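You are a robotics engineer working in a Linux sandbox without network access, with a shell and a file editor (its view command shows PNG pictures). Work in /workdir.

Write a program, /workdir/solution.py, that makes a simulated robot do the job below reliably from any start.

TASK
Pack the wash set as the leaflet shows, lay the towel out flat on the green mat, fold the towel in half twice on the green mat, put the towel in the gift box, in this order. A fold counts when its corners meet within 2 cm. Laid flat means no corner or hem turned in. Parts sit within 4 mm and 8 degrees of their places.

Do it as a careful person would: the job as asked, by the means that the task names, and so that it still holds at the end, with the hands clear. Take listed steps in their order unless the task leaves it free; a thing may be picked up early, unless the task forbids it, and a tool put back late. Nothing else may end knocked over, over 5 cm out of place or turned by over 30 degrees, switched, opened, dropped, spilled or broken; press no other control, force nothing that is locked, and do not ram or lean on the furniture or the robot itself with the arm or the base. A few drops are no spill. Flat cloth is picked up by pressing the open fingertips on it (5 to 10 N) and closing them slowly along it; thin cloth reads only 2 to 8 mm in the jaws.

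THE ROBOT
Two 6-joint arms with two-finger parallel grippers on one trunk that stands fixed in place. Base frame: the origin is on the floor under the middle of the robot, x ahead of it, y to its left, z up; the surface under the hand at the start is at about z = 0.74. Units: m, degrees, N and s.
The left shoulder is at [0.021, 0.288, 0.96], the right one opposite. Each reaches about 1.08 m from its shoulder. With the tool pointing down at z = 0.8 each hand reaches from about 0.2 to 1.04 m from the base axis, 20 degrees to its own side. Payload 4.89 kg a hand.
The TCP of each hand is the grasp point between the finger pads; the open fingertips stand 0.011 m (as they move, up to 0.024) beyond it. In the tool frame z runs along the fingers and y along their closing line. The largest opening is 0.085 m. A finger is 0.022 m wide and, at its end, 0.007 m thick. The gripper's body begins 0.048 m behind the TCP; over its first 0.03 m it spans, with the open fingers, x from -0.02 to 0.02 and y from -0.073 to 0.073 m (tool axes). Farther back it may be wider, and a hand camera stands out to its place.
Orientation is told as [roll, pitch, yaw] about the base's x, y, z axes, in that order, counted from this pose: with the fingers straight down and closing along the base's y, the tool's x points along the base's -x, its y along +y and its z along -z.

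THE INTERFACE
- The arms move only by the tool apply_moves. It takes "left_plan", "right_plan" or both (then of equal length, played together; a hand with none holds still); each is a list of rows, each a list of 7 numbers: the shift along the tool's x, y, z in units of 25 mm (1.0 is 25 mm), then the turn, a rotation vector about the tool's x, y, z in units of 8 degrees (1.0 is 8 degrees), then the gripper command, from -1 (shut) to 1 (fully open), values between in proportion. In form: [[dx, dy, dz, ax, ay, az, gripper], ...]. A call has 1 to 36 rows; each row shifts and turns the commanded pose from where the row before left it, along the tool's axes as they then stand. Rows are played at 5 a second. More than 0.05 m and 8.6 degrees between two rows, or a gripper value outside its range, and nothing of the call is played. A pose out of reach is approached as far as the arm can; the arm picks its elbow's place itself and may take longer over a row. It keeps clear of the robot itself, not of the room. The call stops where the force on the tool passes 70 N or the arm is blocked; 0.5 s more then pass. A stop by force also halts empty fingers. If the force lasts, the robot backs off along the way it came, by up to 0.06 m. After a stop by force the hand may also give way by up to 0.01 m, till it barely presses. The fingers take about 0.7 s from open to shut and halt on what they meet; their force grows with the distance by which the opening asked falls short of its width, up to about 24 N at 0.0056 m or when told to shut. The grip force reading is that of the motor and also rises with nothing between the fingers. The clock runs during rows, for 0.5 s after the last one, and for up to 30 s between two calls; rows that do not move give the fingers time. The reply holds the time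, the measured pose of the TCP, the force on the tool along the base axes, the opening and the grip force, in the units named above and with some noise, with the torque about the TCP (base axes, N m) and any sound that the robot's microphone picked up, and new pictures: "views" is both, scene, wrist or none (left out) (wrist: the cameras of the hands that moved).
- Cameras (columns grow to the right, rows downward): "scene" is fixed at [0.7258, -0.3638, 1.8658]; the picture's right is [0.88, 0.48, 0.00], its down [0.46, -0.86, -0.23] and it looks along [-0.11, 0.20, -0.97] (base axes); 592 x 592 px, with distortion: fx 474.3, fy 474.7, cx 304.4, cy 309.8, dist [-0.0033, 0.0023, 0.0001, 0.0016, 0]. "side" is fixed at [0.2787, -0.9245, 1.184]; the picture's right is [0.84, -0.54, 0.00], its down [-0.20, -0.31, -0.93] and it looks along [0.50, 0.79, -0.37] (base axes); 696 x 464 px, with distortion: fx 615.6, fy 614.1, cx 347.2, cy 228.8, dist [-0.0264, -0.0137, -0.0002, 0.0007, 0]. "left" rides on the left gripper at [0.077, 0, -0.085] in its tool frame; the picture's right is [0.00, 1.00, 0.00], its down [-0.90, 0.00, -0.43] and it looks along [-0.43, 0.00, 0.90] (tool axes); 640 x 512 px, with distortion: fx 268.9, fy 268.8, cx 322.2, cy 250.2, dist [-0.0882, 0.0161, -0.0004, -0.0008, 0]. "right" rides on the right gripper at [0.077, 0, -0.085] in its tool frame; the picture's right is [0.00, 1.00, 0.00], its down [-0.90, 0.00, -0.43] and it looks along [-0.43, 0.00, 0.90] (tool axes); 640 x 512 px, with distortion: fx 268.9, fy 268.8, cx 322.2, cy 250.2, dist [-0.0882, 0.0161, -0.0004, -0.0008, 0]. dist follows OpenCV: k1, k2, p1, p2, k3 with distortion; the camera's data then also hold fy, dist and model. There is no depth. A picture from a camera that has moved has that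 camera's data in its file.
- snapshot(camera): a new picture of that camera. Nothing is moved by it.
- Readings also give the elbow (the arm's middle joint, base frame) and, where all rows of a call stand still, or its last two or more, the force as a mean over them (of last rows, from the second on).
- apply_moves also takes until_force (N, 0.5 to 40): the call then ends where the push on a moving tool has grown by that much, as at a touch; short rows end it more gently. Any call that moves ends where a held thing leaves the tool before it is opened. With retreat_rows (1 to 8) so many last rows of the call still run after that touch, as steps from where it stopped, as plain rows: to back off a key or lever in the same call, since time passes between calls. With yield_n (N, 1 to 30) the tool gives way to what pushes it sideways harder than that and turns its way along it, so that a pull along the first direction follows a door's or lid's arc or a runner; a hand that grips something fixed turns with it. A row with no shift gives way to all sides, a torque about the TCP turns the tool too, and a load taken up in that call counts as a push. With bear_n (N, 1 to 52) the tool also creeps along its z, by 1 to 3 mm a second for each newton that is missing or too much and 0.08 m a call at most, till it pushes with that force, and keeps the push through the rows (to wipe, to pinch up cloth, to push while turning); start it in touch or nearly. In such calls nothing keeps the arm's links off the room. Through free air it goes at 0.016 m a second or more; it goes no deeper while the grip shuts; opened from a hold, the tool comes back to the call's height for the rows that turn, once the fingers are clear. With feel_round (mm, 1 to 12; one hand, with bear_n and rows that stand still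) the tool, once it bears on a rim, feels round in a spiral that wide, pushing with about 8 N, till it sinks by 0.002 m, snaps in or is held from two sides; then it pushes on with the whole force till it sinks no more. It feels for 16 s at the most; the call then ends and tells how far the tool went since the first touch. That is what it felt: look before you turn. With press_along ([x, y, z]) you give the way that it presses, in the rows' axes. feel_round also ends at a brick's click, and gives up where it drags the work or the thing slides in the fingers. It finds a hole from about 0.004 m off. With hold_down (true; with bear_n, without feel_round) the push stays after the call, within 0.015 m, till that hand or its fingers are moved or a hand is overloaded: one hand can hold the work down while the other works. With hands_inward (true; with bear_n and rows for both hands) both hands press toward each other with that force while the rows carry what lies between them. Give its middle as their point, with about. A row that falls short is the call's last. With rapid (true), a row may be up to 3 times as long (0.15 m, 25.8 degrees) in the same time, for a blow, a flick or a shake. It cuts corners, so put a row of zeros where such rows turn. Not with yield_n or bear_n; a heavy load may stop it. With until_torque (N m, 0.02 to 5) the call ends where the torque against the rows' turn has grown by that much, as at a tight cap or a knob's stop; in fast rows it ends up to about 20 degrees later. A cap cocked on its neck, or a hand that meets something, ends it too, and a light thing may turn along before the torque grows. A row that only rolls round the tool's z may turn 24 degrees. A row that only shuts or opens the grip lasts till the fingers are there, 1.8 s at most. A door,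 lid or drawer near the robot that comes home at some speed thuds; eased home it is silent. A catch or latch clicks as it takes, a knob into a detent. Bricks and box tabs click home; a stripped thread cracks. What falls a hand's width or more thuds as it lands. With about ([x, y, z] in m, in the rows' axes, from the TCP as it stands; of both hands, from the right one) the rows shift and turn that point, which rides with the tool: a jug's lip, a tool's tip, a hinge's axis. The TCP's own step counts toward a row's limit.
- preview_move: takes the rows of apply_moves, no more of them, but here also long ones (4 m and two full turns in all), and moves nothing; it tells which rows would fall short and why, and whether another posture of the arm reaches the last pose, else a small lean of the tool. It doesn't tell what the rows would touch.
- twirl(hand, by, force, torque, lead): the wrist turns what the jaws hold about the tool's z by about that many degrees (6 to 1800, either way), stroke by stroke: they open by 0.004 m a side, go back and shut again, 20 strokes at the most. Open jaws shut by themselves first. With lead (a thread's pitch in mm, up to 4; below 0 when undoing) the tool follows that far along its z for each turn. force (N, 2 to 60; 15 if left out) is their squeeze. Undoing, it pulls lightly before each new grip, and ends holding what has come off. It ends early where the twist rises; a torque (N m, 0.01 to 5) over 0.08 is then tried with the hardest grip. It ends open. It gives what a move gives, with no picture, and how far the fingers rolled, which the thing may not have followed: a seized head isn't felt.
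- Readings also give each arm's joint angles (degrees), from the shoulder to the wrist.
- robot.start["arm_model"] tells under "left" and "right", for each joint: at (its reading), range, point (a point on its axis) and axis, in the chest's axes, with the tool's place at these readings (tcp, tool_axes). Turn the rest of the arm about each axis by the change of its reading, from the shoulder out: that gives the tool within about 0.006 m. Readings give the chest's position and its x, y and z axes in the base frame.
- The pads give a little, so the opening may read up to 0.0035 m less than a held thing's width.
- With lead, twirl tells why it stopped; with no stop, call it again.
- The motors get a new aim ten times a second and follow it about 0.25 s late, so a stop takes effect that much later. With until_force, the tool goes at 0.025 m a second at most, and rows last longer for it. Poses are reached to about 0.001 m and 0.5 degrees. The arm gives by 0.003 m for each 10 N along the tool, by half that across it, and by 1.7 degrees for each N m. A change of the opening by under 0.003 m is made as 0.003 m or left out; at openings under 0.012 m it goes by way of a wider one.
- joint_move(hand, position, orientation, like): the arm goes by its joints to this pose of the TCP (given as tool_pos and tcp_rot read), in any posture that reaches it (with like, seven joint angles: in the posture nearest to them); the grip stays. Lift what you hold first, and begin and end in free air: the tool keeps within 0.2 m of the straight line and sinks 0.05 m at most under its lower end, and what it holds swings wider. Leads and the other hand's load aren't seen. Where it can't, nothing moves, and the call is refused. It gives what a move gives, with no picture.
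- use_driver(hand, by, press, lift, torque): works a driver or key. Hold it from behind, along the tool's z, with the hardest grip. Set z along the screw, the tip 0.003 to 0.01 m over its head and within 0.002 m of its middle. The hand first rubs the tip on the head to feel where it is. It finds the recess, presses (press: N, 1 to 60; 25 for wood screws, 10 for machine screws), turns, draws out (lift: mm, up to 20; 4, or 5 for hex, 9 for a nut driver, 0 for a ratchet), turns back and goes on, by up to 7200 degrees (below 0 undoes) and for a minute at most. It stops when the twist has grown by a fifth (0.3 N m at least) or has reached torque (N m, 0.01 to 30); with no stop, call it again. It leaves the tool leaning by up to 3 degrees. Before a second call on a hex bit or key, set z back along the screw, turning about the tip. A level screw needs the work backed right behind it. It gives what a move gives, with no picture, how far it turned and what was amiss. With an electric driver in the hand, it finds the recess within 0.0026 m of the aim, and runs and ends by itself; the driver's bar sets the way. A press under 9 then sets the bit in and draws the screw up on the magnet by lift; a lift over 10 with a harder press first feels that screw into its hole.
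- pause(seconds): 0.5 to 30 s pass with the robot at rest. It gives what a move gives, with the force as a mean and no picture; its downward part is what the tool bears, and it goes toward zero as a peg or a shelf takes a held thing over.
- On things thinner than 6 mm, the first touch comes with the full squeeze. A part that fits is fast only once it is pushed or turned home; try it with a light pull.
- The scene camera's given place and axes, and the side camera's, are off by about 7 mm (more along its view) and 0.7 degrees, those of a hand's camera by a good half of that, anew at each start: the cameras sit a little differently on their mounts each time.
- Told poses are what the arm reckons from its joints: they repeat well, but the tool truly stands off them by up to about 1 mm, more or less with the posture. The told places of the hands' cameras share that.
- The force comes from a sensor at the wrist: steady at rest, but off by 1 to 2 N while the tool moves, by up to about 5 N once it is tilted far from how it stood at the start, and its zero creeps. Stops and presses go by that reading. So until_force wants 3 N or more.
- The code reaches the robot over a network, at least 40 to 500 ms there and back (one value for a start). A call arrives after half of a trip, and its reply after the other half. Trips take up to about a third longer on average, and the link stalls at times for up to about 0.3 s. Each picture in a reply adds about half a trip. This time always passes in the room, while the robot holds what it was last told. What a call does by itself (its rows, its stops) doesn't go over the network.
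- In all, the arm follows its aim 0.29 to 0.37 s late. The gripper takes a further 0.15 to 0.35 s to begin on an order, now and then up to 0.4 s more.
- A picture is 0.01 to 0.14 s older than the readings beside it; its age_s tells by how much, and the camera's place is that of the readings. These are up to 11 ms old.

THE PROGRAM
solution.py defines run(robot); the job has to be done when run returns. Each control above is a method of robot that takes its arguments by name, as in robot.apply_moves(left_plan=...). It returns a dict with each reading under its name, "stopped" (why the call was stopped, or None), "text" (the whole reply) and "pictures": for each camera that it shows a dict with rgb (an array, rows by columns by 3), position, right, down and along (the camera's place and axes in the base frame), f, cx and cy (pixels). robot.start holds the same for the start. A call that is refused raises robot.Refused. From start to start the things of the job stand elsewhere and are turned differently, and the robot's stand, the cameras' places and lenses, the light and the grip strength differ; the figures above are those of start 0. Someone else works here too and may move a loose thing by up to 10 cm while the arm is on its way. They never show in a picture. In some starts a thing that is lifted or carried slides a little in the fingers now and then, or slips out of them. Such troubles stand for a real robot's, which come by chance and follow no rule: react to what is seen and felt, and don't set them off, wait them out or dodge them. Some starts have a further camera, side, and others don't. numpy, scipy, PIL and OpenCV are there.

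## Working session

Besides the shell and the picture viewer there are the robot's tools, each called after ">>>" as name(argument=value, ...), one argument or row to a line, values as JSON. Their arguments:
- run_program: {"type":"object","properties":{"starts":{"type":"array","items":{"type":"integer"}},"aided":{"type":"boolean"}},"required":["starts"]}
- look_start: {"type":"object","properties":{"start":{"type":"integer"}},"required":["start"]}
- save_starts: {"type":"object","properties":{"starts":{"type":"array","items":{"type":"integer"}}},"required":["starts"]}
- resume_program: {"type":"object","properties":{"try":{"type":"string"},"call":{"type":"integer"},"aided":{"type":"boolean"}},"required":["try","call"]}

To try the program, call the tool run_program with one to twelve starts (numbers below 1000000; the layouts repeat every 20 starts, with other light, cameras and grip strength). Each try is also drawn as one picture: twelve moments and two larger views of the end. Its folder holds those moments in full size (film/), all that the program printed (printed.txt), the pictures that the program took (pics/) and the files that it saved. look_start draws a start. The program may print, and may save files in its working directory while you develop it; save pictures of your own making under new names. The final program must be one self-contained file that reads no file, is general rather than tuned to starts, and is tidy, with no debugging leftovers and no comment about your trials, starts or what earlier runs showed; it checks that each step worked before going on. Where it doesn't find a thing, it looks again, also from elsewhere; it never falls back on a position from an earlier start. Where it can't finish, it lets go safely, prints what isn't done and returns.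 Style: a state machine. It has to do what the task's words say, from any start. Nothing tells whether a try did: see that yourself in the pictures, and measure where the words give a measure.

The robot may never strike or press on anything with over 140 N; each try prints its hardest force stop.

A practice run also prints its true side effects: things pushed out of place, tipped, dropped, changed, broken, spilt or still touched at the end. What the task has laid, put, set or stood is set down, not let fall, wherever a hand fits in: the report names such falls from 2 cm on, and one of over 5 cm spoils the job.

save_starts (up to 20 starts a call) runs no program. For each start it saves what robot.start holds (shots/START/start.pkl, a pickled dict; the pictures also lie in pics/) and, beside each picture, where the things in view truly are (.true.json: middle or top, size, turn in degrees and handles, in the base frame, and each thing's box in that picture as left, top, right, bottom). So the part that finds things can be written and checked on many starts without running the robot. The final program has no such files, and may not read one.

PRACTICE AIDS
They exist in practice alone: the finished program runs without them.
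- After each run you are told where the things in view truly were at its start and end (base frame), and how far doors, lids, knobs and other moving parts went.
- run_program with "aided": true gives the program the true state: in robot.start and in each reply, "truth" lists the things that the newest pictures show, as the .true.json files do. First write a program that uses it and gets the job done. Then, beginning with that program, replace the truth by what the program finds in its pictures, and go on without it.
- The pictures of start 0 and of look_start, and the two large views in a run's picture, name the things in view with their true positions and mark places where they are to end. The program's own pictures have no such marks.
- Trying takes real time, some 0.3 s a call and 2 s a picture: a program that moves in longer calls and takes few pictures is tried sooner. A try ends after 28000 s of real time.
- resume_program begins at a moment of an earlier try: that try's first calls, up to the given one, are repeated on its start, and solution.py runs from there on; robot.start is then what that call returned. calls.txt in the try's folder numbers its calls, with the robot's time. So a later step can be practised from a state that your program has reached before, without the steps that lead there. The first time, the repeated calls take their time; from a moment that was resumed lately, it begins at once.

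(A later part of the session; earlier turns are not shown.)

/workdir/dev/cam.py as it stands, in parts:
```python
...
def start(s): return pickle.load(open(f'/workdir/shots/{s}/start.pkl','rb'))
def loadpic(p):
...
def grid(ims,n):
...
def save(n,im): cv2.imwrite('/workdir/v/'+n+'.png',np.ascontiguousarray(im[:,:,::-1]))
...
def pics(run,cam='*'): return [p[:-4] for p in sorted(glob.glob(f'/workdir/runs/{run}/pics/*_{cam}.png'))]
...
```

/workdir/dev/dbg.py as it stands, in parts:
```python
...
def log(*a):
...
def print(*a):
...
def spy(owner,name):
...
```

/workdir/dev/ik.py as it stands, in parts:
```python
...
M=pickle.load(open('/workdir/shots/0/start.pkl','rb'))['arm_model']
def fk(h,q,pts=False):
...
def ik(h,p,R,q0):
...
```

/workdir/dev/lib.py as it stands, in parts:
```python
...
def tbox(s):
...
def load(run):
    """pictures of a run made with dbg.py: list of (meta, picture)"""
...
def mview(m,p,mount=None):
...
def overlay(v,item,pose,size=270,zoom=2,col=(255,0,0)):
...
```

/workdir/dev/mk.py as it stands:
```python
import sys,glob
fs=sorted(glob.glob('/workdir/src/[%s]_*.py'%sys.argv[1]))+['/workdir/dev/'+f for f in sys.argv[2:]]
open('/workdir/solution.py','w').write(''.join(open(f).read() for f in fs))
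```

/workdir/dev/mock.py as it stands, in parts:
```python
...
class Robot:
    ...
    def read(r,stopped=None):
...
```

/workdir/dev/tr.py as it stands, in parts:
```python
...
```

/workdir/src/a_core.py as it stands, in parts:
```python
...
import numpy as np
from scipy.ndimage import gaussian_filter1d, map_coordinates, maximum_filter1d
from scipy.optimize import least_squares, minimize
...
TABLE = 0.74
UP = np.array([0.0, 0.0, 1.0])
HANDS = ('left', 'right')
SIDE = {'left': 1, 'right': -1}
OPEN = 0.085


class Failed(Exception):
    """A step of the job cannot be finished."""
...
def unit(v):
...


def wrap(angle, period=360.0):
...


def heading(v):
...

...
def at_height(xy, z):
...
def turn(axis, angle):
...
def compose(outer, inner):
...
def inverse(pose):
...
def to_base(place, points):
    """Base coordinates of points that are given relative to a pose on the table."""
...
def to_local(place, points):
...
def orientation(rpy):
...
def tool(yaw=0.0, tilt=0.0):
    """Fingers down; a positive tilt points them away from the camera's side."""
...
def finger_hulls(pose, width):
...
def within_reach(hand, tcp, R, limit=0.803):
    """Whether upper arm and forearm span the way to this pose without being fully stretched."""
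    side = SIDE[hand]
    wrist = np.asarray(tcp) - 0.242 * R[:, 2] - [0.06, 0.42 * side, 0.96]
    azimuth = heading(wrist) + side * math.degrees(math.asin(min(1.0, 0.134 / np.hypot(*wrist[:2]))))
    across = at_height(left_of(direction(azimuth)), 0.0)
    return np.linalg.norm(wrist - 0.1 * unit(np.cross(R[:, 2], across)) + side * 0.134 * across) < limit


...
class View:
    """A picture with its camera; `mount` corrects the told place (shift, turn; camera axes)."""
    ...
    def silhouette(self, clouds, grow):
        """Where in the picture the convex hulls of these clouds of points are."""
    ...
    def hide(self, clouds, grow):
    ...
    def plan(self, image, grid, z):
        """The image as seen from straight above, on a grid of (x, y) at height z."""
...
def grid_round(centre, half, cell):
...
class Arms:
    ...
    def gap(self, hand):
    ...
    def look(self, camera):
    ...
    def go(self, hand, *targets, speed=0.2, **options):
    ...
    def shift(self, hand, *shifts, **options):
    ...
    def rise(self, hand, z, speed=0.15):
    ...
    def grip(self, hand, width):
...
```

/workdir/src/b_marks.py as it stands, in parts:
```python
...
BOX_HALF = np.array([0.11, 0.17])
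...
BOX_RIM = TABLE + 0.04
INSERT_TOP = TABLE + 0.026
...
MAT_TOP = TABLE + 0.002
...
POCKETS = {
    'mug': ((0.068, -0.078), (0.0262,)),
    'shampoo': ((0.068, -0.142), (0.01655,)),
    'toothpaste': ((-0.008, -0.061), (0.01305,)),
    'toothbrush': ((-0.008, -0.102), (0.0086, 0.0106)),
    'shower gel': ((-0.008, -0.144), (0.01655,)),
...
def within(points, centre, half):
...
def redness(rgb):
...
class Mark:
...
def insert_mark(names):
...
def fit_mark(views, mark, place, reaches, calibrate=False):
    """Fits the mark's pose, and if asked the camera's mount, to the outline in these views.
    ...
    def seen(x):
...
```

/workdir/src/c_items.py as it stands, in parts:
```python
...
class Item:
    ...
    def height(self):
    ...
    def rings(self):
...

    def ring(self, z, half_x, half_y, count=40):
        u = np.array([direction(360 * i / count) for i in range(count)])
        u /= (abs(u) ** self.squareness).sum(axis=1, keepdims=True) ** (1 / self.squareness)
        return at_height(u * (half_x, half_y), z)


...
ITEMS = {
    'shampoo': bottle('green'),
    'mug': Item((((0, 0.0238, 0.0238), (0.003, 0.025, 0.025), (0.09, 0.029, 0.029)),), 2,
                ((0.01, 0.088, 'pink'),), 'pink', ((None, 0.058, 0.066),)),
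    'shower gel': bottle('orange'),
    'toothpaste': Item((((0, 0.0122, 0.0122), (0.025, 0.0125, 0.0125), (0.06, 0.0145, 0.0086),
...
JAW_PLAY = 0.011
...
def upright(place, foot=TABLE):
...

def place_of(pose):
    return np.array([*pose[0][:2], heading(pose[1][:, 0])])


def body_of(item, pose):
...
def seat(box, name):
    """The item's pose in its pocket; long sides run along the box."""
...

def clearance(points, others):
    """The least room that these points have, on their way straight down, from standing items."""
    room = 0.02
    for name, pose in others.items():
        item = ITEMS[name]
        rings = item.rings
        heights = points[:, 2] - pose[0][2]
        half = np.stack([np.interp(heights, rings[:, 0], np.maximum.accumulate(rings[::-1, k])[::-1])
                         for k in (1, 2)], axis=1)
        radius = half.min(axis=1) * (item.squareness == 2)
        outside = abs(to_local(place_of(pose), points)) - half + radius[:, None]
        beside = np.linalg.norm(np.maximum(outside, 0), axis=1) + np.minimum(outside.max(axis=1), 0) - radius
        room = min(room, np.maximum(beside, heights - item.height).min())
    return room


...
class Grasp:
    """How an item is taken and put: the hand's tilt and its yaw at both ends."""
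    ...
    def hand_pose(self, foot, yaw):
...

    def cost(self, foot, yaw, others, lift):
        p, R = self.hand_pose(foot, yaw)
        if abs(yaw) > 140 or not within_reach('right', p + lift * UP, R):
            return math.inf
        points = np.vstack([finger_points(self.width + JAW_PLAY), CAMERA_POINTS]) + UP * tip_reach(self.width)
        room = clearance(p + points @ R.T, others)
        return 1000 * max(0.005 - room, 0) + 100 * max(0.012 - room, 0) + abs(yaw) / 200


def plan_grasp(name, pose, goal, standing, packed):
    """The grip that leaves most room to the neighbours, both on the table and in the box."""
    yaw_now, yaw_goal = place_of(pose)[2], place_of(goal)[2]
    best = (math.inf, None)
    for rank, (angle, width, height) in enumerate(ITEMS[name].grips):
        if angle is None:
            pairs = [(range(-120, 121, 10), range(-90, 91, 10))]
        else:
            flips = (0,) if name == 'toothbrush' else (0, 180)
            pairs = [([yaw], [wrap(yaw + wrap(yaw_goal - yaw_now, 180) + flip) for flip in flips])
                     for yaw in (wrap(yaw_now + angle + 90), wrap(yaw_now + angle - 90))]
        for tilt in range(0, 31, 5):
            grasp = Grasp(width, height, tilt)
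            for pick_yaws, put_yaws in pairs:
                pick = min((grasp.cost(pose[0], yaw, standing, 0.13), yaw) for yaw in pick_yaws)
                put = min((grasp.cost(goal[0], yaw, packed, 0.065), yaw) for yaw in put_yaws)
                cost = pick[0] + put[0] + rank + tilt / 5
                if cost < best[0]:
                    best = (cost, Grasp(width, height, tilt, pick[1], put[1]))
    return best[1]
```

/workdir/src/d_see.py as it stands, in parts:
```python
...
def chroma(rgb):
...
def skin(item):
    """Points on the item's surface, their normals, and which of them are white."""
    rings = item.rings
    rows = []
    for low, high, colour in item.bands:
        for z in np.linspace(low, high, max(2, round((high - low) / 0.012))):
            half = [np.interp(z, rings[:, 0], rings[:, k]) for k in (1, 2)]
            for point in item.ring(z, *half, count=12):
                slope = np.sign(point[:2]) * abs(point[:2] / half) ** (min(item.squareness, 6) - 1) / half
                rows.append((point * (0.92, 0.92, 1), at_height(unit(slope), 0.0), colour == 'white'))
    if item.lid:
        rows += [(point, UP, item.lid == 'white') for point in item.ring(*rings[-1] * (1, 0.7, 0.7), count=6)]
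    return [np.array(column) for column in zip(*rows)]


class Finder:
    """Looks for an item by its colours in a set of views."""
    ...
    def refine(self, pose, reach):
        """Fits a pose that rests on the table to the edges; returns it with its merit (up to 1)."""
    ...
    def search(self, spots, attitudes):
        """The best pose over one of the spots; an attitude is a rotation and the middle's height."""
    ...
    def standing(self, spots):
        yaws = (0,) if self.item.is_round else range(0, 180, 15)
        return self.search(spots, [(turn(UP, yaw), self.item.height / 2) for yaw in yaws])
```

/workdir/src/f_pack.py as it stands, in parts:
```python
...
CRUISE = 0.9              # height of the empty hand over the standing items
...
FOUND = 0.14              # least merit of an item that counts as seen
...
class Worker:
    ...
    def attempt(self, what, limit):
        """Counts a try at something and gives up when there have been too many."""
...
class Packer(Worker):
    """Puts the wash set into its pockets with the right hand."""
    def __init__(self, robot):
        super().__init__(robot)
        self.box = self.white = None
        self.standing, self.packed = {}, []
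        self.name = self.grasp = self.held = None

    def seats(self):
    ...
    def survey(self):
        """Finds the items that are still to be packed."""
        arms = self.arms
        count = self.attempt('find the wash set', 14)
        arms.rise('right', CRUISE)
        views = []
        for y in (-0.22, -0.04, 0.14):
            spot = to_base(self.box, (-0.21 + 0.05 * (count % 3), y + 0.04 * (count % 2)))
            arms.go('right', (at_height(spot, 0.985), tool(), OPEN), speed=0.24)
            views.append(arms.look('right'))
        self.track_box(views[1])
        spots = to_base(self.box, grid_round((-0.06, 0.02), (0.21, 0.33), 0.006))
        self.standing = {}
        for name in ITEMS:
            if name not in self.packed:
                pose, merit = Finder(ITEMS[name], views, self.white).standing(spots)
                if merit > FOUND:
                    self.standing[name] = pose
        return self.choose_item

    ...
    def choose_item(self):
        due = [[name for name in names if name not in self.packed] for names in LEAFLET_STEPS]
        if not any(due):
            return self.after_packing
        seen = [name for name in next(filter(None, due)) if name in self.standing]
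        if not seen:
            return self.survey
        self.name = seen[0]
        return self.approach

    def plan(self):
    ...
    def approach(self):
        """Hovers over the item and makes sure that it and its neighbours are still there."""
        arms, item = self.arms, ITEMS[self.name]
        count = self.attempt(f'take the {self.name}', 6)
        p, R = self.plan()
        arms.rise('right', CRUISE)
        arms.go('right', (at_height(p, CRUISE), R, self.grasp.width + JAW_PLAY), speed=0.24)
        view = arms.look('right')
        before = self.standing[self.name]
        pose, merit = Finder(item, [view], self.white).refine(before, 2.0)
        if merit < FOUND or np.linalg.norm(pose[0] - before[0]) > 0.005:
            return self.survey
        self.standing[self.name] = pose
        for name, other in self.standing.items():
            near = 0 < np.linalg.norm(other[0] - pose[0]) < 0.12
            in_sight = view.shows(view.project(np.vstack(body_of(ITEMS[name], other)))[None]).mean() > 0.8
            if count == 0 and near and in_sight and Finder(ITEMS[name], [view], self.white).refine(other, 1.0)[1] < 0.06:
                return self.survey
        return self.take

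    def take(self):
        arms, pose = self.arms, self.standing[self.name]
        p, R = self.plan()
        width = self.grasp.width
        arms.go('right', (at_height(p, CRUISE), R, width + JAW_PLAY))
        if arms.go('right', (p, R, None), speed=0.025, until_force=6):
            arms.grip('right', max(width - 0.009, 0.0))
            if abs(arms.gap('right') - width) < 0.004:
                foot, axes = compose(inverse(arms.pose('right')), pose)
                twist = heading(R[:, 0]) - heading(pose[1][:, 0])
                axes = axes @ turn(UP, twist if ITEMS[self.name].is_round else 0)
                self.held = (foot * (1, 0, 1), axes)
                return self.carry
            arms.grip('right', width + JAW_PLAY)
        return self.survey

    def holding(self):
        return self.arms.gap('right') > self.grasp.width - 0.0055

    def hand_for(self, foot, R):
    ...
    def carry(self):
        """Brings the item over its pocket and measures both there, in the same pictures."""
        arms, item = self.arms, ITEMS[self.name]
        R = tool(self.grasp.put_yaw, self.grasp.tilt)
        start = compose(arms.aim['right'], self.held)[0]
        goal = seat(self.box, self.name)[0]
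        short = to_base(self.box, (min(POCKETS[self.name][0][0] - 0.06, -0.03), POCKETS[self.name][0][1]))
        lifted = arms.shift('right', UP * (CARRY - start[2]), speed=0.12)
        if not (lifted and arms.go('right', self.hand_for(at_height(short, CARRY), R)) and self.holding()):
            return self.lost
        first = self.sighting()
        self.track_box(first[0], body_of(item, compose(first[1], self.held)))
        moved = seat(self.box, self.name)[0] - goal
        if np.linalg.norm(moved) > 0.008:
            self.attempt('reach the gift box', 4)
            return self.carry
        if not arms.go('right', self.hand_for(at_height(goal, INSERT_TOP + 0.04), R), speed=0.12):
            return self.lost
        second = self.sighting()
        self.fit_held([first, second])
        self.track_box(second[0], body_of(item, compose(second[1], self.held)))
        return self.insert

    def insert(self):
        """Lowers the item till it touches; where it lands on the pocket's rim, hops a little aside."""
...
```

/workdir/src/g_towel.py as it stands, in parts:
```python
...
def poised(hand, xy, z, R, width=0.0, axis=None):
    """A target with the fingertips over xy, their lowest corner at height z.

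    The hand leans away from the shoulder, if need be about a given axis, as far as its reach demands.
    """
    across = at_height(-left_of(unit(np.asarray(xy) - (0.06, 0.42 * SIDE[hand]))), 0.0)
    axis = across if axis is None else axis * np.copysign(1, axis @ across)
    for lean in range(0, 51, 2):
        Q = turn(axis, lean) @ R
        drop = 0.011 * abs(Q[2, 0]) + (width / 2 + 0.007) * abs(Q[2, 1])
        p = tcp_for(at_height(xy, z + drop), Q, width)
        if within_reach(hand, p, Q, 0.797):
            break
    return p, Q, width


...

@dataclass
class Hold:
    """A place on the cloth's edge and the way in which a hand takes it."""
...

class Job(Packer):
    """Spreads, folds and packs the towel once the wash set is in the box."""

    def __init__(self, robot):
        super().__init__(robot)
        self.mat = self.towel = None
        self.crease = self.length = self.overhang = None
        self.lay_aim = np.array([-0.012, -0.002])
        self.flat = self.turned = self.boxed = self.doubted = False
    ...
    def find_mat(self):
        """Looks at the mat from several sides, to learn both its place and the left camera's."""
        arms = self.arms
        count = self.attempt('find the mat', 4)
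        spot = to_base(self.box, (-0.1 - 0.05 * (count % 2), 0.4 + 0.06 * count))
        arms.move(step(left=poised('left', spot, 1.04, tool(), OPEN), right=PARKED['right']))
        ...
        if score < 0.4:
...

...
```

```bash
cd /workdir; python3 - <<'E'
p='src/c_items.py'; s=open(p).read()
def rep(a,b,n=1):
    global s
    assert s.count(a)==n,(a,s.count(a)); s=s.replace(a,b)
rep('''    def ring(self, z, half_x, half_y, count=40):''','''    def girth(self, z):
        """Half length and half thickness at this height."""
        return np.array([np.interp(z, self.rings[:, 0], self.rings[:, k]) for k in (1, 2)])

    def ring(self, z, half_x, half_y, count=40):''')
open(p,'w').write(s)
p='src/d_see.py'; s=open(p).read()
rep('''    rings = item.rings
    rows = []''','''    rows = []''')
rep("half = [np.interp(z, rings[:, 0], rings[:, k]) for k in (1, 2)]","half = item.girth(z)")
rep("item.ring(*rings[-1] * (1, 0.7, 0.7), count=6)]","item.ring(*item.rings[-1] * (1, 0.7, 0.7), count=6)]")
rep('''        return self.search(spots, [(turn(UP, yaw), self.item.height / 2) for yaw in yaws])
''','''        return self.search(spots, [(turn(UP, yaw), self.item.height / 2) for yaw in yaws])

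    def lying(self, spots):
        half_x, half_y = self.item.girth(self.item.height / 2)
        sides = [(turn((1, 0, 0), 90), half_y), (turn((0, 1, 0), 90), half_x)][:1 if self.item.is_round else 2]
        return self.search(spots, [(turn(UP, yaw) @ R, middle) for R, middle in sides for yaw in range(0, 360, 10)])
''')
open(p,'w').write(s)
E
cat > dev/t35.py <<'E'
from lib import *
def case(r):
    s=int(r.split('start')[1]); box=tbox(s)
    if os.path.exists(f'/workdir/runs/{r}/meta.pkl'):
        L=load(r); mount=[m for m,p in L if m['tag'].startswith('survey')][0]['mount']; cal=[p for m,p in L if m['tag'].startswith('calibrate')]
        S=[mview(m,p) for m,p in L if m['tag'].startswith('survey')]
    else:
        P=[p for p in pics(r,'right') if not os.path.basename(p).startswith('000_')]; cal=P[:4]
        _,mount,_=fit_mark([View(loadpic(p)) for p in cal],insert_mark(POCKETS),box,(.009,.006,.004,.002,.002),True); S=[]
        for p in P[4:]:
            c=loadpic(p)
            if abs(c['position'][2]-1.07)<.004:
                v=View(c,mount); v.hide(finger_hulls((np.array(c['position'])+(.077,0,-.085),tool()),.043 if len(S)>2 else .085),3); S.append(v)
    v=View(loadpic(cal[2]),mount)
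    white=chroma(np.median(v.plan(v.rgb,to_base(box,grid_round((0.025,-0.11),(0.006,0.04),0.002)),INSERT_TOP),axis=(0,1)))
    return box,white,S
if __name__=='__main__':
  ims=[]
  for r in ('015_start2','019_start112'):
    box,white,S=case(r); spots=to_base(box,grid_round((-0.06,0.02),(0.21,0.33),0.006))
    for k in (0,2,3,4):
        V=S[3*k:3*k+3]; f=Finder(ITEMS['shower gel'],V,white); t=time.time(); a=f.standing(spots); t1=time.time(); b=f.lying(spots)
        mid=b[0][0]+b[0][1][:,2]*.046
        print(r,k,'stand %.2f lie %.2f'%(a[1],b[1]),np.round(mid,4),round(heading(b[0][1][:,2])),round(t1-t),round(time.time()-t1))
        if k in(2,4): ims+=[overlay(v,f.item,b[0],200,2) for v in V]
  save('a',grid(ims,6))
E
cd dev; python3 t35.py
```

```text
015_start2 0 stand 0.36 lie 0.08 [ 0.6794 -0.2607  0.756 ] 120 2 14
015_start2 2 stand 0.06 lie 0.34 [ 0.7121 -0.2489  0.756 ] -21 2 12
015_start2 3 stand 0.11 lie 0.33 [ 0.7127 -0.2487  0.756 ] -21 2 12
015_start2 4 stand 0.07 lie 0.36 [ 0.7124 -0.2488  0.756 ] -21 2 11
019_start112 0 stand 0.35 lie 0.08 [ 0.546  -0.2356  0.756 ] 87 2 14
019_start112 2 stand 0.13 lie 0.38 [ 0.5242 -0.2636  0.756 ] -97 2 12
019_start112 3 stand 0.06 lie 0.39 [ 0.5246 -0.2633  0.756 ] -97 2 12
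019_start112 4 stand 0.12 lie 0.37 [ 0.5243 -0.2635  0.756 ] -97 3 12
```

View /workdir/v/a.png

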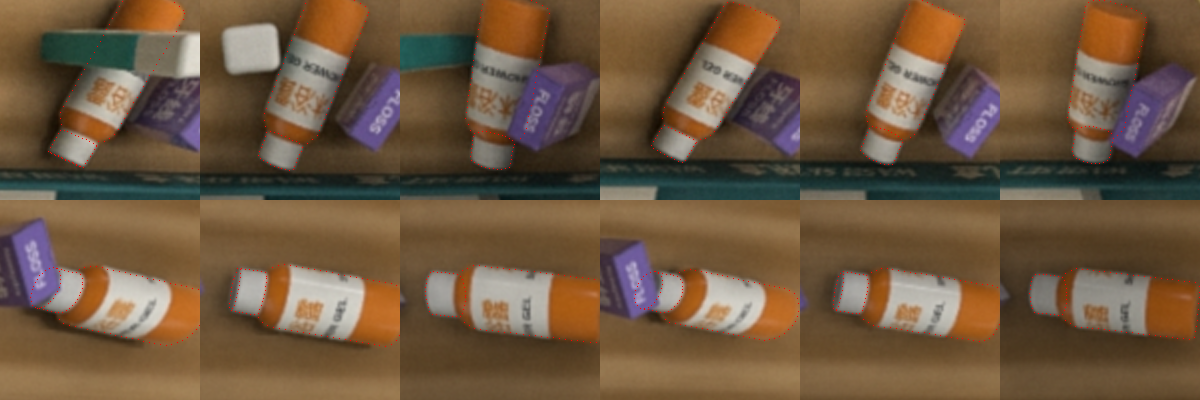

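```bash
cd /workdir; python3 - <<'E'
def rep(a,b,n=1):
    global s
    assert s.count(a)==n,(a,s.count(a)); s=s.replace(a,b)
p='src/a_core.py'; s=open(p).read()
rep("from scipy.ndimage import gaussian_filter1d,","from scipy.ndimage import distance_transform_edt, gaussian_filter1d,")
rep("OPEN = 0.085\n","SHOULDER = {hand: np.array([0.06, 0.42 * SIDE[hand], 0.96]) for hand in HANDS}\nOPEN = 0.085\n")
rep("- [0.06, 0.42 * side, 0.96]","- SHOULDER[hand]")
open(p,'w').write(s)
p='src/g_towel.py'; s=open(p).read()
rep("unit(np.asarray(xy) - (0.06, 0.42 * SIDE[hand]))","unit(xy - SHOULDER[hand][:2])")
rep("class Job(Packer):","class Job(Rescuer):")
open(p,'w').write(s)

p='src/c_items.py'; s=open(p).read()
a=s.index("def clearance("); b=s.index("@dataclass\nclass Grasp")
s=s[:a]+'''def clearance(points, others, box=None):
    """The least room that these points have, on their way straight down, from items and the box's walls."""
    room = 0.02
    if box is not None:
        beside = abs((abs(to_local(box, points)) - BOX_HALF).max(axis=1) + 0.002) - 0.002
        room = min(room, np.maximum(beside, points[:, 2] - BOX_RIM + 0.005).min() + 0.003)
    for name, (foot, axes) in others.items():
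        item = ITEMS[name]
        rings = item.rings
        local = (np.maximum(points, (-math.inf, -math.inf, foot[2])) - foot) @ axes
        half = np.stack([np.interp(local[:, 2], rings[:, 0], np.maximum.accumulate(rings[::-1, k])[::-1])
                         for k in (1, 2)], axis=1)
        radius = half.min(axis=1) * (item.squareness == 2)
        outside = abs(local[:, :2]) - half + radius[:, None]
        beside = np.linalg.norm(np.maximum(outside, 0), axis=1) + np.minimum(outside.max(axis=1), 0) - radius
        room = min(room, np.maximum(beside, abs(local[:, 2] - item.height / 2) - item.height / 2).min())
    return room


'''+s[b:]
rep("def cost(self, foot, yaw, others, lift):","def cost(self, foot, yaw, others, lift, box=None):")
rep("room = clearance(p + points @ R.T, others)","room = clearance(p + points @ R.T, others, box)")
rep('''def place_of(pose):''','''def stands(pose):
    return pose[1][2, 2] > 0.5


def place_of(pose):''')
rep("def plan_grasp(name, pose, goal, standing, packed):","def plan_grasp(name, pose, goal, loose, packed):")
rep("grasp.cost(pose[0], yaw, standing, 0.13)","grasp.cost(pose[0], yaw, loose, 0.13)")
s=s.rstrip('\n')+'''


def lying_grasp(item, pose, along, yaw, tilt):
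    """The grip across a lying item, so far from its foot, and the point on the ground under the pads."""
    level = abs(pose[1][2, :2]).argmin()
    width = 2 * max(item.girth(along + beside)[level] for beside in (-0.011, 0, 0.011))
    radius = item.girth(item.height / 2)[1 - level]
    lean = math.radians(abs(tilt))
    height = max(radius - 0.008, 0.003 + 0.011 * math.sin(lean) - 0.01 * (1 - math.cos(lean)))
    return Grasp(width, height, tilt, yaw), pose[0] + along * pose[1][:, 2] - radius * UP


def plan_lying_grasps(item, pose, others, box):
    """For each place along a lying item the grip with most room; the best of them first."""
    yaws = [wrap(heading(pose[1][:, 2]) + flip) for flip in (0, 180)]
    plans = []
    for along in np.arange(0.008, item.height, 0.008):
        options = [lying_grasp(item, pose, along, yaw, tilt) for yaw in yaws for tilt in range(-30, 31, 15)]
        costs = [grasp.cost(ground, grasp.pick_yaw, others, 0.13, box) + abs(grasp.tilt) / 30
                 + 20 * abs(along - 0.45 * item.height) for grasp, ground in options]
        plans.append((min(costs), along, options[np.argmin(costs)]))
    return [plan for cost, _, plan in sorted(plans) if cost < math.inf]


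'''
open(p,'w').write(s)

p='src/f_pack.py'; s=open(p).read()
s=s.replace('self.standing','self.loose')
rep('''        self.loose = {}
        for name in ITEMS:
            if name not in self.packed:
                pose, merit = Finder(ITEMS[name], views, self.white).standing(spots)
                if merit > FOUND:
''','''        self.loose = {}
        for name in ITEMS:
            if name not in self.packed:
                finder = Finder(ITEMS[name], views, self.white)
                pose, merit = finder.standing(spots)
                if merit < 1.5 * FOUND:
                    pose, merit = max((pose, merit), finder.lying(spots), key=lambda fit: fit[1])
                if merit > FOUND:
''')
rep("grid_round((-0.06, 0.02), (0.21, 0.33), 0.006)","grid_round((-0.07, 0.03), (0.22, 0.36), 0.006)")
rep('''        self.name = seen[0]
        return self.approach
''','''        self.name = max(seen, key=lambda name: stands(self.loose[name]))
        return self.approach if stands(self.loose[self.name]) else self.find_clearing

    def neighbours(self):
        return {name: pose for name, pose in self.loose.items() if name != self.name}
''')
rep('''        others = {name: pose for name, pose in self.loose.items() if name != self.name}
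        self.grasp = plan_grasp(self.name, self.loose[self.name], seat(self.box, self.name), others, self.seats())
''','''        goal = seat(self.box, self.name)
        self.grasp = plan_grasp(self.name, self.loose[self.name], goal, self.neighbours(), self.seats())
''')
rep('''        view = arms.look('right')
        before = self.loose[self.name]
        pose, merit = Finder(item, [view], self.white).refine(before, 2.0)
        if merit < FOUND or np.linalg.norm(pose[0] - before[0]) > 0.005:
            return self.survey
        self.loose[self.name] = pose
        for name, other in self.loose.items():
            near = 0 < np.linalg.norm(other[0] - pose[0]) < 0.12
''','''        view = arms.look('right')
        if not self.confirm(view, 2.0):
            return self.survey
        for name, other in self.neighbours().items():
            near = np.linalg.norm(other[0] - self.loose[self.name][0]) < 0.12
''')
rep('''        arms, item = self.arms, ITEMS[self.name]
        count = self.attempt(f'take the {self.name}', 6)''','''        arms = self.arms
        count = self.attempt(f'take the {self.name}', 6)''')
a=s.index("    def take(self):"); b=s.index("    def holding(self):")
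s=s[:a]+'''    def confirm(self, view, reach):
        """Measures the item's pose anew; False if it isn't about where it was thought to be."""
        before = self.loose[self.name]
        self.loose[self.name], merit = Finder(ITEMS[self.name], [view], self.white).refine(before, reach)
        return merit > FOUND and np.linalg.norm(self.loose[self.name][0] - before[0]) < 0.0025 * reach

    def seize(self, p, R):
        """Lowers the open jaws round the item and shuts them; True if they hold its width."""
        arms, width = self.arms, self.grasp.width
        arms.go('right', (at_height(p, CRUISE), R, width + JAW_PLAY))
        if arms.go('right', (p, R, None), speed=0.025, until_force=6):
            arms.grip('right', max(width - 0.009, 0.0))
            if abs(arms.gap('right') - width) < 0.004:
                foot, axes = compose(inverse(arms.pose('right')), self.loose[self.name])
                self.held = (foot * (1, 0, 1), axes)
                return True
            arms.grip('right', width + JAW_PLAY)
        return False

    def take(self):
        p, R = self.plan()
        if not self.seize(p, R):
            return self.survey
        if ITEMS[self.name].is_round:
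            twist = heading(R[:, 0]) - place_of(self.loose[self.name])[2]
            self.held = compose(self.held, (np.zeros(3), turn(UP, twist)))
        return self.carry

'''+s[b:]
s=s.rstrip('\n')+'''


class Rescuer(Packer):
    """Stands up an item that has fallen over, on the mat where the hand has room to lean."""

    def __init__(self, robot):
        super().__init__(robot)
        self.clearing = None

    def find_clearing(self):
        """Picks a bare part of the mat, and a direction across the arm, to lay the item in."""
        arms = self.arms
        self.attempt(f'stand the {self.name} up', 6)
        arms.rise('right', CRUISE)
        arms.go('right', (at_height(to_base(self.box, (-0.2, 0.24)), 0.985), tool(), OPEN), speed=0.24)
        view = arms.look('right')
        wanted = to_base(self.box, (-0.175, 0.27))
        grid = grid_round(wanted, (0.2, 0.2), 0.004)
        itself = view.plan(view.silhouette(body_of(ITEMS[self.name], self.loose[self.name]), 4), grid, MAT_TOP) > 0
        bare = (redness(view.plan(view.rgb, grid, MAT_TOP)) < -5) & ~within(to_local(self.box, grid), (0, 0), BOX_HALF)
        room = 0.004 * distance_transform_edt(bare | itself)
        merit = np.minimum(room, 0.065) - 0.15 * np.linalg.norm(grid - wanted, axis=-1)
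        spot = grid.reshape(-1, 2)[merit.argmax()]
        self.clearing = np.array([*spot, heading(spot - SHOULDER['right'][:2]) + 90])
        return self.pick_up

    def pick_up(self):
        arms, item = self.arms, ITEMS[self.name]
        count = self.tries[f'stand the {self.name} up'] - 1
        for looked in (False, True):
            plans = plan_lying_grasps(item, self.loose[self.name], {**self.neighbours(), **self.seats()}, self.box)
            if not plans:
                raise Failed(f'the {self.name} lies out of reach')
            self.grasp, ground = plans[count // 2 % len(plans)]
            p, R = self.grasp.hand_pose(ground, self.grasp.pick_yaw)
            if not looked:
                arms.go('right', (at_height(p, CRUISE), tool(), OPEN))
                if not self.confirm(arms.look('right'), 4.0):
                    return self.survey
        return self.lay_aside if self.seize(p, R) else self.survey

    def lay_aside(self):
        arms, item = self.arms, ITEMS[self.name]
        foot, axes = self.loose[self.name]
        yaw = wrap(self.grasp.pick_yaw + self.clearing[2] - heading(axes[:, 2]))
        R, halfway = (tool(angle, self.grasp.tilt) for angle in (yaw, (yaw + self.grasp.pick_yaw) / 2))
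        goal = at_height(to_base(self.clearing, (-item.height / 2, 0)), foot[2] + MAT_TOP - TABLE)
        lifted = arms.shift('right', 0.13 * UP, speed=0.12)
        above = self.hand_for(goal + 0.13 * UP, R)
        if not (lifted and arms.go('right', ((arms.aim['right'][0] + above[0]) / 2, halfway, None), above,
                                   self.hand_for(goal + 0.03 * UP, R), speed=0.12)):
            return self.lost
        self.put_down(0.034)
        return self.stand_up

    def put_down(self, depth):
        """Lowers the item till it touches, lets go and draws the hand back along the fingers."""
        arms = self.arms
        arms.shift('right', -depth * UP, speed=0.02, until_force=3)
        self.loose[self.name] = compose(arms.pose('right'), self.held)
        arms.grip('right', min(self.grasp.width + 0.02, OPEN))
        arms.shift('right', -0.05 * arms.aim['right'][1][:, 2], speed=0.08)
        arms.rise('right', CRUISE)
        self.held = None

    def stand_up(self):
        """Takes the item with the hand leaning over its top, and leans the hand the other way."""
        arms, item = self.arms, ITEMS[self.name]
        foot, axes = self.loose[self.name]
        level = Rotation.align_vectors([UP], [axes[:, abs(axes[2]).argmax()] * np.sign(max(axes[2], key=abs))])[0]
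        radius = item.girth(item.height / 2)[abs(axes[2, :2]).argmax()]
        self.loose[self.name] = (at_height(foot, MAT_TOP + radius), level.as_matrix() @ axes)
        arms.go('right', (at_height(self.clearing, CRUISE), tool(self.clearing[2] - 90), OPEN))
        if not self.confirm(arms.look('right'), 6.0):
            return self.survey
        yaw = self.clearing[2] + wrap(heading(self.loose[self.name][1][:, 2]) - self.clearing[2])
        self.grasp, ground = lying_grasp(item, self.loose[self.name], 0.62 * item.height, yaw, -55)
        if not self.seize(*self.grasp.hand_pose(ground, yaw)):
            return self.survey
        erect = self.hand_for(at_height(self.clearing, MAT_TOP + 0.015), tool(yaw, 35))
        if not (arms.shift('right', 0.08 * UP, speed=0.12) and arms.go('right', erect, speed=0.08)):
            return self.lost
        self.put_down(0.025)
        self.loose[self.name] = upright(place_of(self.loose[self.name]), MAT_TOP)
        arms.go('right', (None, tool(), None))
        return self.approach


'''
open(p,'w').write(s)
E
cat > /tmp/h.py <<'E'
import sys; sys.path.insert(0,'/workdir/dev')
from ik import *
for mx,my in((.67,.205),(.67,.005),(.87,.205),(.87,.005)):
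    c=np.array([mx-.12,my-.115]); yaw=heading(c-SHOULDER['right'][:2])+90; q=np.array(M['right']['at'])
    for y,t,z in((yaw/2,0,.9),(yaw,0,.9),(yaw,-55,.9),(yaw,-55,.765),(yaw,-10,.84),(yaw,35,.81),(yaw,35,.9)):
        q,e=ik('right',at_height(c,z),tool(y,t),q)
        if t: print(mx,my,t,z,np.round(q).astype(int),round(e,2),within_reach('right',at_height(c,z),tool(y,t)),np.round(fk('right',q,True)[2][4:]-(mx,my,0),2).tolist())
print(M['right']['range'])
E
python3 /tmp/h.py
```

```text
0.67 0.205 -55 0.9 [ 51  44   0  79 116 145 -81] 0.0 True [[-0.23, -0.13, 1.05], [-0.33, -0.06, 1.05], [-0.2, -0.03, 0.98]]
0.67 0.205 -55 0.765 [ 51  56   0  80 129 145 -81] 0.0 True [[-0.23, -0.13, 0.92], [-0.33, -0.06, 0.92], [-0.2, -0.03, 0.85]]
0.67 0.205 -10 0.84 [ 39  39   0  84 124 100 -98] 0.0 True [[-0.15, -0.25, 1.08], [-0.23, -0.15, 1.08], [-0.14, -0.1, 0.98]]
0.67 0.205 35 0.81 [  24   44    0   82  112   58 -116] 0.0 True [[-0.06, -0.37, 1.03], [-0.11, -0.25, 1.03], [-0.06, -0.17, 0.93]]
0.67 0.205 35 0.9 [  24   38    0   79  102   58 -116] 0.0 True [[-0.06, -0.37, 1.12], [-0.11, -0.25, 1.12], [-0.06, -0.17, 1.02]]
0.67 0.005 -55 0.9 [ 39  31   0 103 125 145 -79] 0.0 True [[-0.22, -0.11, 1.05], [-0.3, -0.01, 1.05], [-0.18, -0.02, 0.98]]
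0.67 0.005 -55 0.765 [ 39  45   0 105 141 145 -79] 0.0 True [[-0.22, -0.11, 0.92], [-0.3, -0.01, 0.92], [-0.18, -0.02, 0.85]]
0.67 0.005 -10 0.84 [ 23  25   0 108 135 100 -99] 0.0 True [[-0.18, -0.24, 1.08], [-0.23, -0.12, 1.08], [-0.13, -0.09, 0.98]]
0.67 0.005 35 0.81 [   6   31    0  106  120   59 -121] 0.0 True [[-0.13, -0.37, 1.04], [-0.14, -0.24, 1.04], [-0.08, -0.18, 0.93]]
0.67 0.005 35 0.9 [   6   23    0  102  108   59 -121] 0.0 True [[-0.13, -0.37, 1.13], [-0.14, -0.24, 1.13], [-0.08, -0.18, 1.02]]
0.87 0.205 -55 0.9 [ 41  66   0  36  96 145 -83] 0.0 True [[-0.23, -0.12, 1.05], [-0.31, -0.02, 1.05], [-0.19, -0.02, 0.98]]
0.87 0.205 -55 0.765 [ 41  75   0  38 107 145 -83] 0.0 True [[-0.23, -0.12, 0.91], [-0.31, -0.02, 0.91], [-0.19, -0.02, 0.85]]
0.87 0.205 -10 0.84 [ 30  60   0  44 105 100 -96] 0.0 True [[-0.17, -0.24, 1.08], [-0.23, -0.13, 1.08], [-0.13, -0.1, 0.98]]
0.87 0.205 35 0.81 [  18   65    0   41   94   57 -112] 0.0 True [[-0.09, -0.38, 1.03], [-0.13, -0.26, 1.03], [-0.07, -0.18, 0.93]]
0.87 0.205 35 0.9 [  18   61    0   36   85   57 -112] 0.0 True [[-0.09, -0.38, 1.12], [-0.13, -0.26, 1.12], [-0.07, -0.18, 1.02]]
0.87 0.005 -55 0.9 [ 29  50   0  68 111 145 -82] 0.0 True [[-0.23, -0.09, 1.05], [-0.29, 0.02, 1.05], [-0.17, -0.01, 0.98]]
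0.87 0.005 -55 0.765 [ 29  61   0  69 123 145 -82] 0.0 True [[-0.23, -0.09, 0.92], [-0.29, 0.02, 0.92], [-0.17, -0.01, 0.85]]
0.87 0.005 -10 0.84 [ 17  45   0  73 119 100 -97] 0.0 True [[-0.2, -0.23, 1.08], [-0.23, -0.11, 1.08], [-0.13, -0.09, 0.98]]
0.87 0.005 35 0.81 [   4   50    0   71  107   57 -114] 0.0 True [[-0.15, -0.37, 1.03], [-0.16, -0.25, 1.03], [-0.09, -0.19, 0.93]]
0.87 0.005 35 0.9 [   4   44    0   67   98   57 -114] 0.0 True [[-0.15, -0.37, 1.12], [-0.16, -0.25, 1.12], [-0.09, -0.19, 1.02]]
[[-170.0, 170.0], [-95.0, 112.0], [0.0, 0.0], [2.0, 164.0], [-66.0, 273.0], [-170.0, 170.0], [-175.0, 175.0]]
```

```bash
cd /workdir; python3 - <<'E'
def rep(a,b,n=1):
    global s
    assert s.count(a)==n,(a,s.count(a)); s=s.replace(a,b)
p='src/f_pack.py'; s=open(p).read()
rep('''        foot, axes = self.loose[self.name]
        level = Rotation.align_vectors([UP], [axes[:, abs(axes[2]).argmax()] * np.sign(max(axes[2], key=abs))])[0]
        radius = item.girth(item.height / 2)[abs(axes[2, :2]).argmax()]
        self.loose[self.name] = (at_height(foot, MAT_TOP + radius), level.as_matrix() @ axes)
''','')
rep('''        self.put_down(0.034)
''','''        self.put_down(0.034)
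        self.loose[self.name] = (goal, turn(UP, yaw - self.grasp.pick_yaw) @ axes)
''')
rep('''        self.loose[self.name] = compose(arms.pose('right'), self.held)
''','')
rep('''        self.put_down(0.025)
        self.loose[self.name] = upright(place_of(self.loose[self.name]), MAT_TOP)
''','''        self.loose[self.name] = upright(place_of(compose(arms.pose('right'), self.held)), MAT_TOP)
        self.put_down(0.025)
''')
open(p,'w').write(s)
E
cat > dev/top.py <<'E'
_rng=np.random.default_rng(int(_time.time()*1e6)%2**31)
_carry=Packer.carry; _TOP=set(_rng.choice(list(ITEMS),NTOP,replace=False,p=np.array([3,1,3,2,2,1.5,1.5])/14))
def carry(s):
    if s.name in _TOP:
        _TOP.discard(s.name); a=s.arms; log('TOPPLE',s.name); _print('topple',s.name)
        a.shift('right',.025*UP,speed=.1); R=a.aim['right'][1]
        sign=1 if _rng.random()<.25 else -1
        axis=R[:,1]*np.sign(R[:,1]@(0,-1,0.)+1e-9)*sign*-1
        a.go('right',(None,turn(UP,_rng.uniform(-50,50))@turn(axis,30 if s.name not in('mug','soap','floss') else 48)@R,None),speed=.1)
        a.grip('right',OPEN); a.rise('right',CRUISE); a.go('right',(None,tool(),None))
        return s.lost
    return _carry(s)
Packer.carry=carry
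Job.after_packing=lambda s:None
spy(Finder,'lying'); spy(Packer,'confirm'); spy(Packer,'seize')
E
echo "NTOP=3" > dev/n3.py
python3 dev/mk.py a-g dbg.py full.py n3.py top.py
cat > /tmp/h.py <<'E'
import sys; sys.path.insert(0,'/workdir/dev')
from t35 import *
# offline smoke test of the rescue states with a fake robot
box,white,S=case('015_start2'); V=S[12:15]; spots=to_base(box,grid_round((-0.07,0.03),(0.22,0.36),0.006))
class Rob:
    Refused=ValueError
    def __init__(s): s.start=dict(start(2)); s.start['stopped']=None; s.r=dict(s.start)
    def snapshot(s,camera): return {'pictures':{camera:V[2].picture}}
    def apply_moves(s,right_plan=None,left_plan=None,**o):
        p,R=np.array(s.r['right_tool_pos']),orientation(s.r['right_tcp_rot'])
        for row in right_plan or []:
            assert np.linalg.norm(row[:3])<2 and np.linalg.norm(row[3:6])<8.6/8
            p=p+R@row[:3]*.025; R=R@turn(row[3:6],8); g=(row[6]+1)/2*OPEN
        s.r=dict(s.r,right_tool_pos=p,right_tcp_rot=Rotation.from_matrix(R@np.diag([-1.,1,-1])).as_euler('xyz',degrees=True),right_finger_gap=max(g,.032))
        print('  ',np.round(p,3),np.round(s.r['right_tcp_rot']),round(g,3),o); return s.r
j=Job(Rob()); j.box,j.white=box,white; j.packed=['shampoo','mug','toothpaste','toothbrush']
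for n in('floss','soap'): j.loose[n]=Finder(ITEMS[n],V,white).standing(spots)[0]
j.loose['shower gel']=Finder(ITEMS['shower gel'],V,white).lying(spots)[0]
j.confirm=lambda *a:True
st=j.choose_item
for _ in range(5):
    print(st.__name__); st=st(); print(j.grasp,j.clearing)
print(j.loose['shower gel'])
E
python3 /tmp/h.py
```

```text
choose_item
None None
find_clearing
   [0.675 0.01  0.985] [0. 0. 0.] 0.085 {}
None [7.00000000e-01 4.00000000e-02 1.25706691e+02]
pick_up
   [ 0.674 -0.234  0.9  ] [0. 0. 0.] 0.085 {}
   [ 0.674 -0.234  0.9  ] [  0. -15. -21.] 0.043 {}
   [ 0.674 -0.234  0.771] [  0. -15. -21.] 0.043 {'until_force': 6}
   [ 0.674 -0.234  0.771] [  0. -15. -21.] 0.023 {}
Grasp(width=np.float64(0.032), height=np.float64(0.008), tilt=15, pick_yaw=-20.828660748861694, put_yaw=0.0) [7.00000000e-01 4.00000000e-02 1.25706691e+02]
lay_aside
   [ 0.674 -0.234  0.901] [  0. -15. -21.] 0.023 {}
   [0.724 0.006 0.803] [  0. -15. 126.] 0.023 {}
   [0.724 0.006 0.769] [  0. -15. 126.] 0.023 {'until_force': 3}
   [0.724 0.006 0.769] [  0. -15. 126.] 0.052 {}
   [ 0.732 -0.004  0.817] [  0. -15. 126.] 0.052 {}
   [ 0.732 -0.004  0.9  ] [  0. -15. 126.] 0.052 {}
Grasp(width=np.float64(0.032), height=np.float64(0.008), tilt=15, pick_yaw=-20.828660748861694, put_yaw=0.0) [7.00000000e-01 4.00000000e-02 1.25706691e+02]
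stand_up
   [0.7  0.04 0.9 ] [-0.  0. 36.] 0.085 {}
   [0.687 0.058 0.9  ] [  0.  55. 126.] 0.043 {}
   [0.687 0.058 0.768] [  0.  55. 126.] 0.043 {'until_force': 6}
   [0.687 0.058 0.768] [  0.  55. 126.] 0.023 {}
   [0.687 0.058 0.848] [  0.  55. 126.] 0.023 {}
   [0.706 0.032 0.825] [ -0. -35. 126.] 0.023 {}
   [0.706 0.032 0.8  ] [ -0. -35. 126.] 0.023 {'until_force': 3}
   [0.706 0.032 0.8  ] [ -0. -35. 126.] 0.052 {}
   [0.722 0.009 0.841] [ -0. -35. 126.] 0.052 {}
   [0.722 0.009 0.9  ] [ -0. -35. 126.] 0.052 {}
   [0.722 0.009 0.9  ] [0. 0. 0.] 0.052 {}
Grasp(width=np.float64(0.032), height=np.float64(0.008), tilt=-55, pick_yaw=np.float64(125.70669140060289), put_yaw=0.0) [7.00000000e-01 4.00000000e-02 1.25706691e+02]
(array([0.7  , 0.04 , 0.742]), array([[-0.81201537,  0.58363605,  0.        ],
       [-0.58363605, -0.81201537,  0.        ],
       [ 0.        ,  0.        ,  1.        ]]))
```

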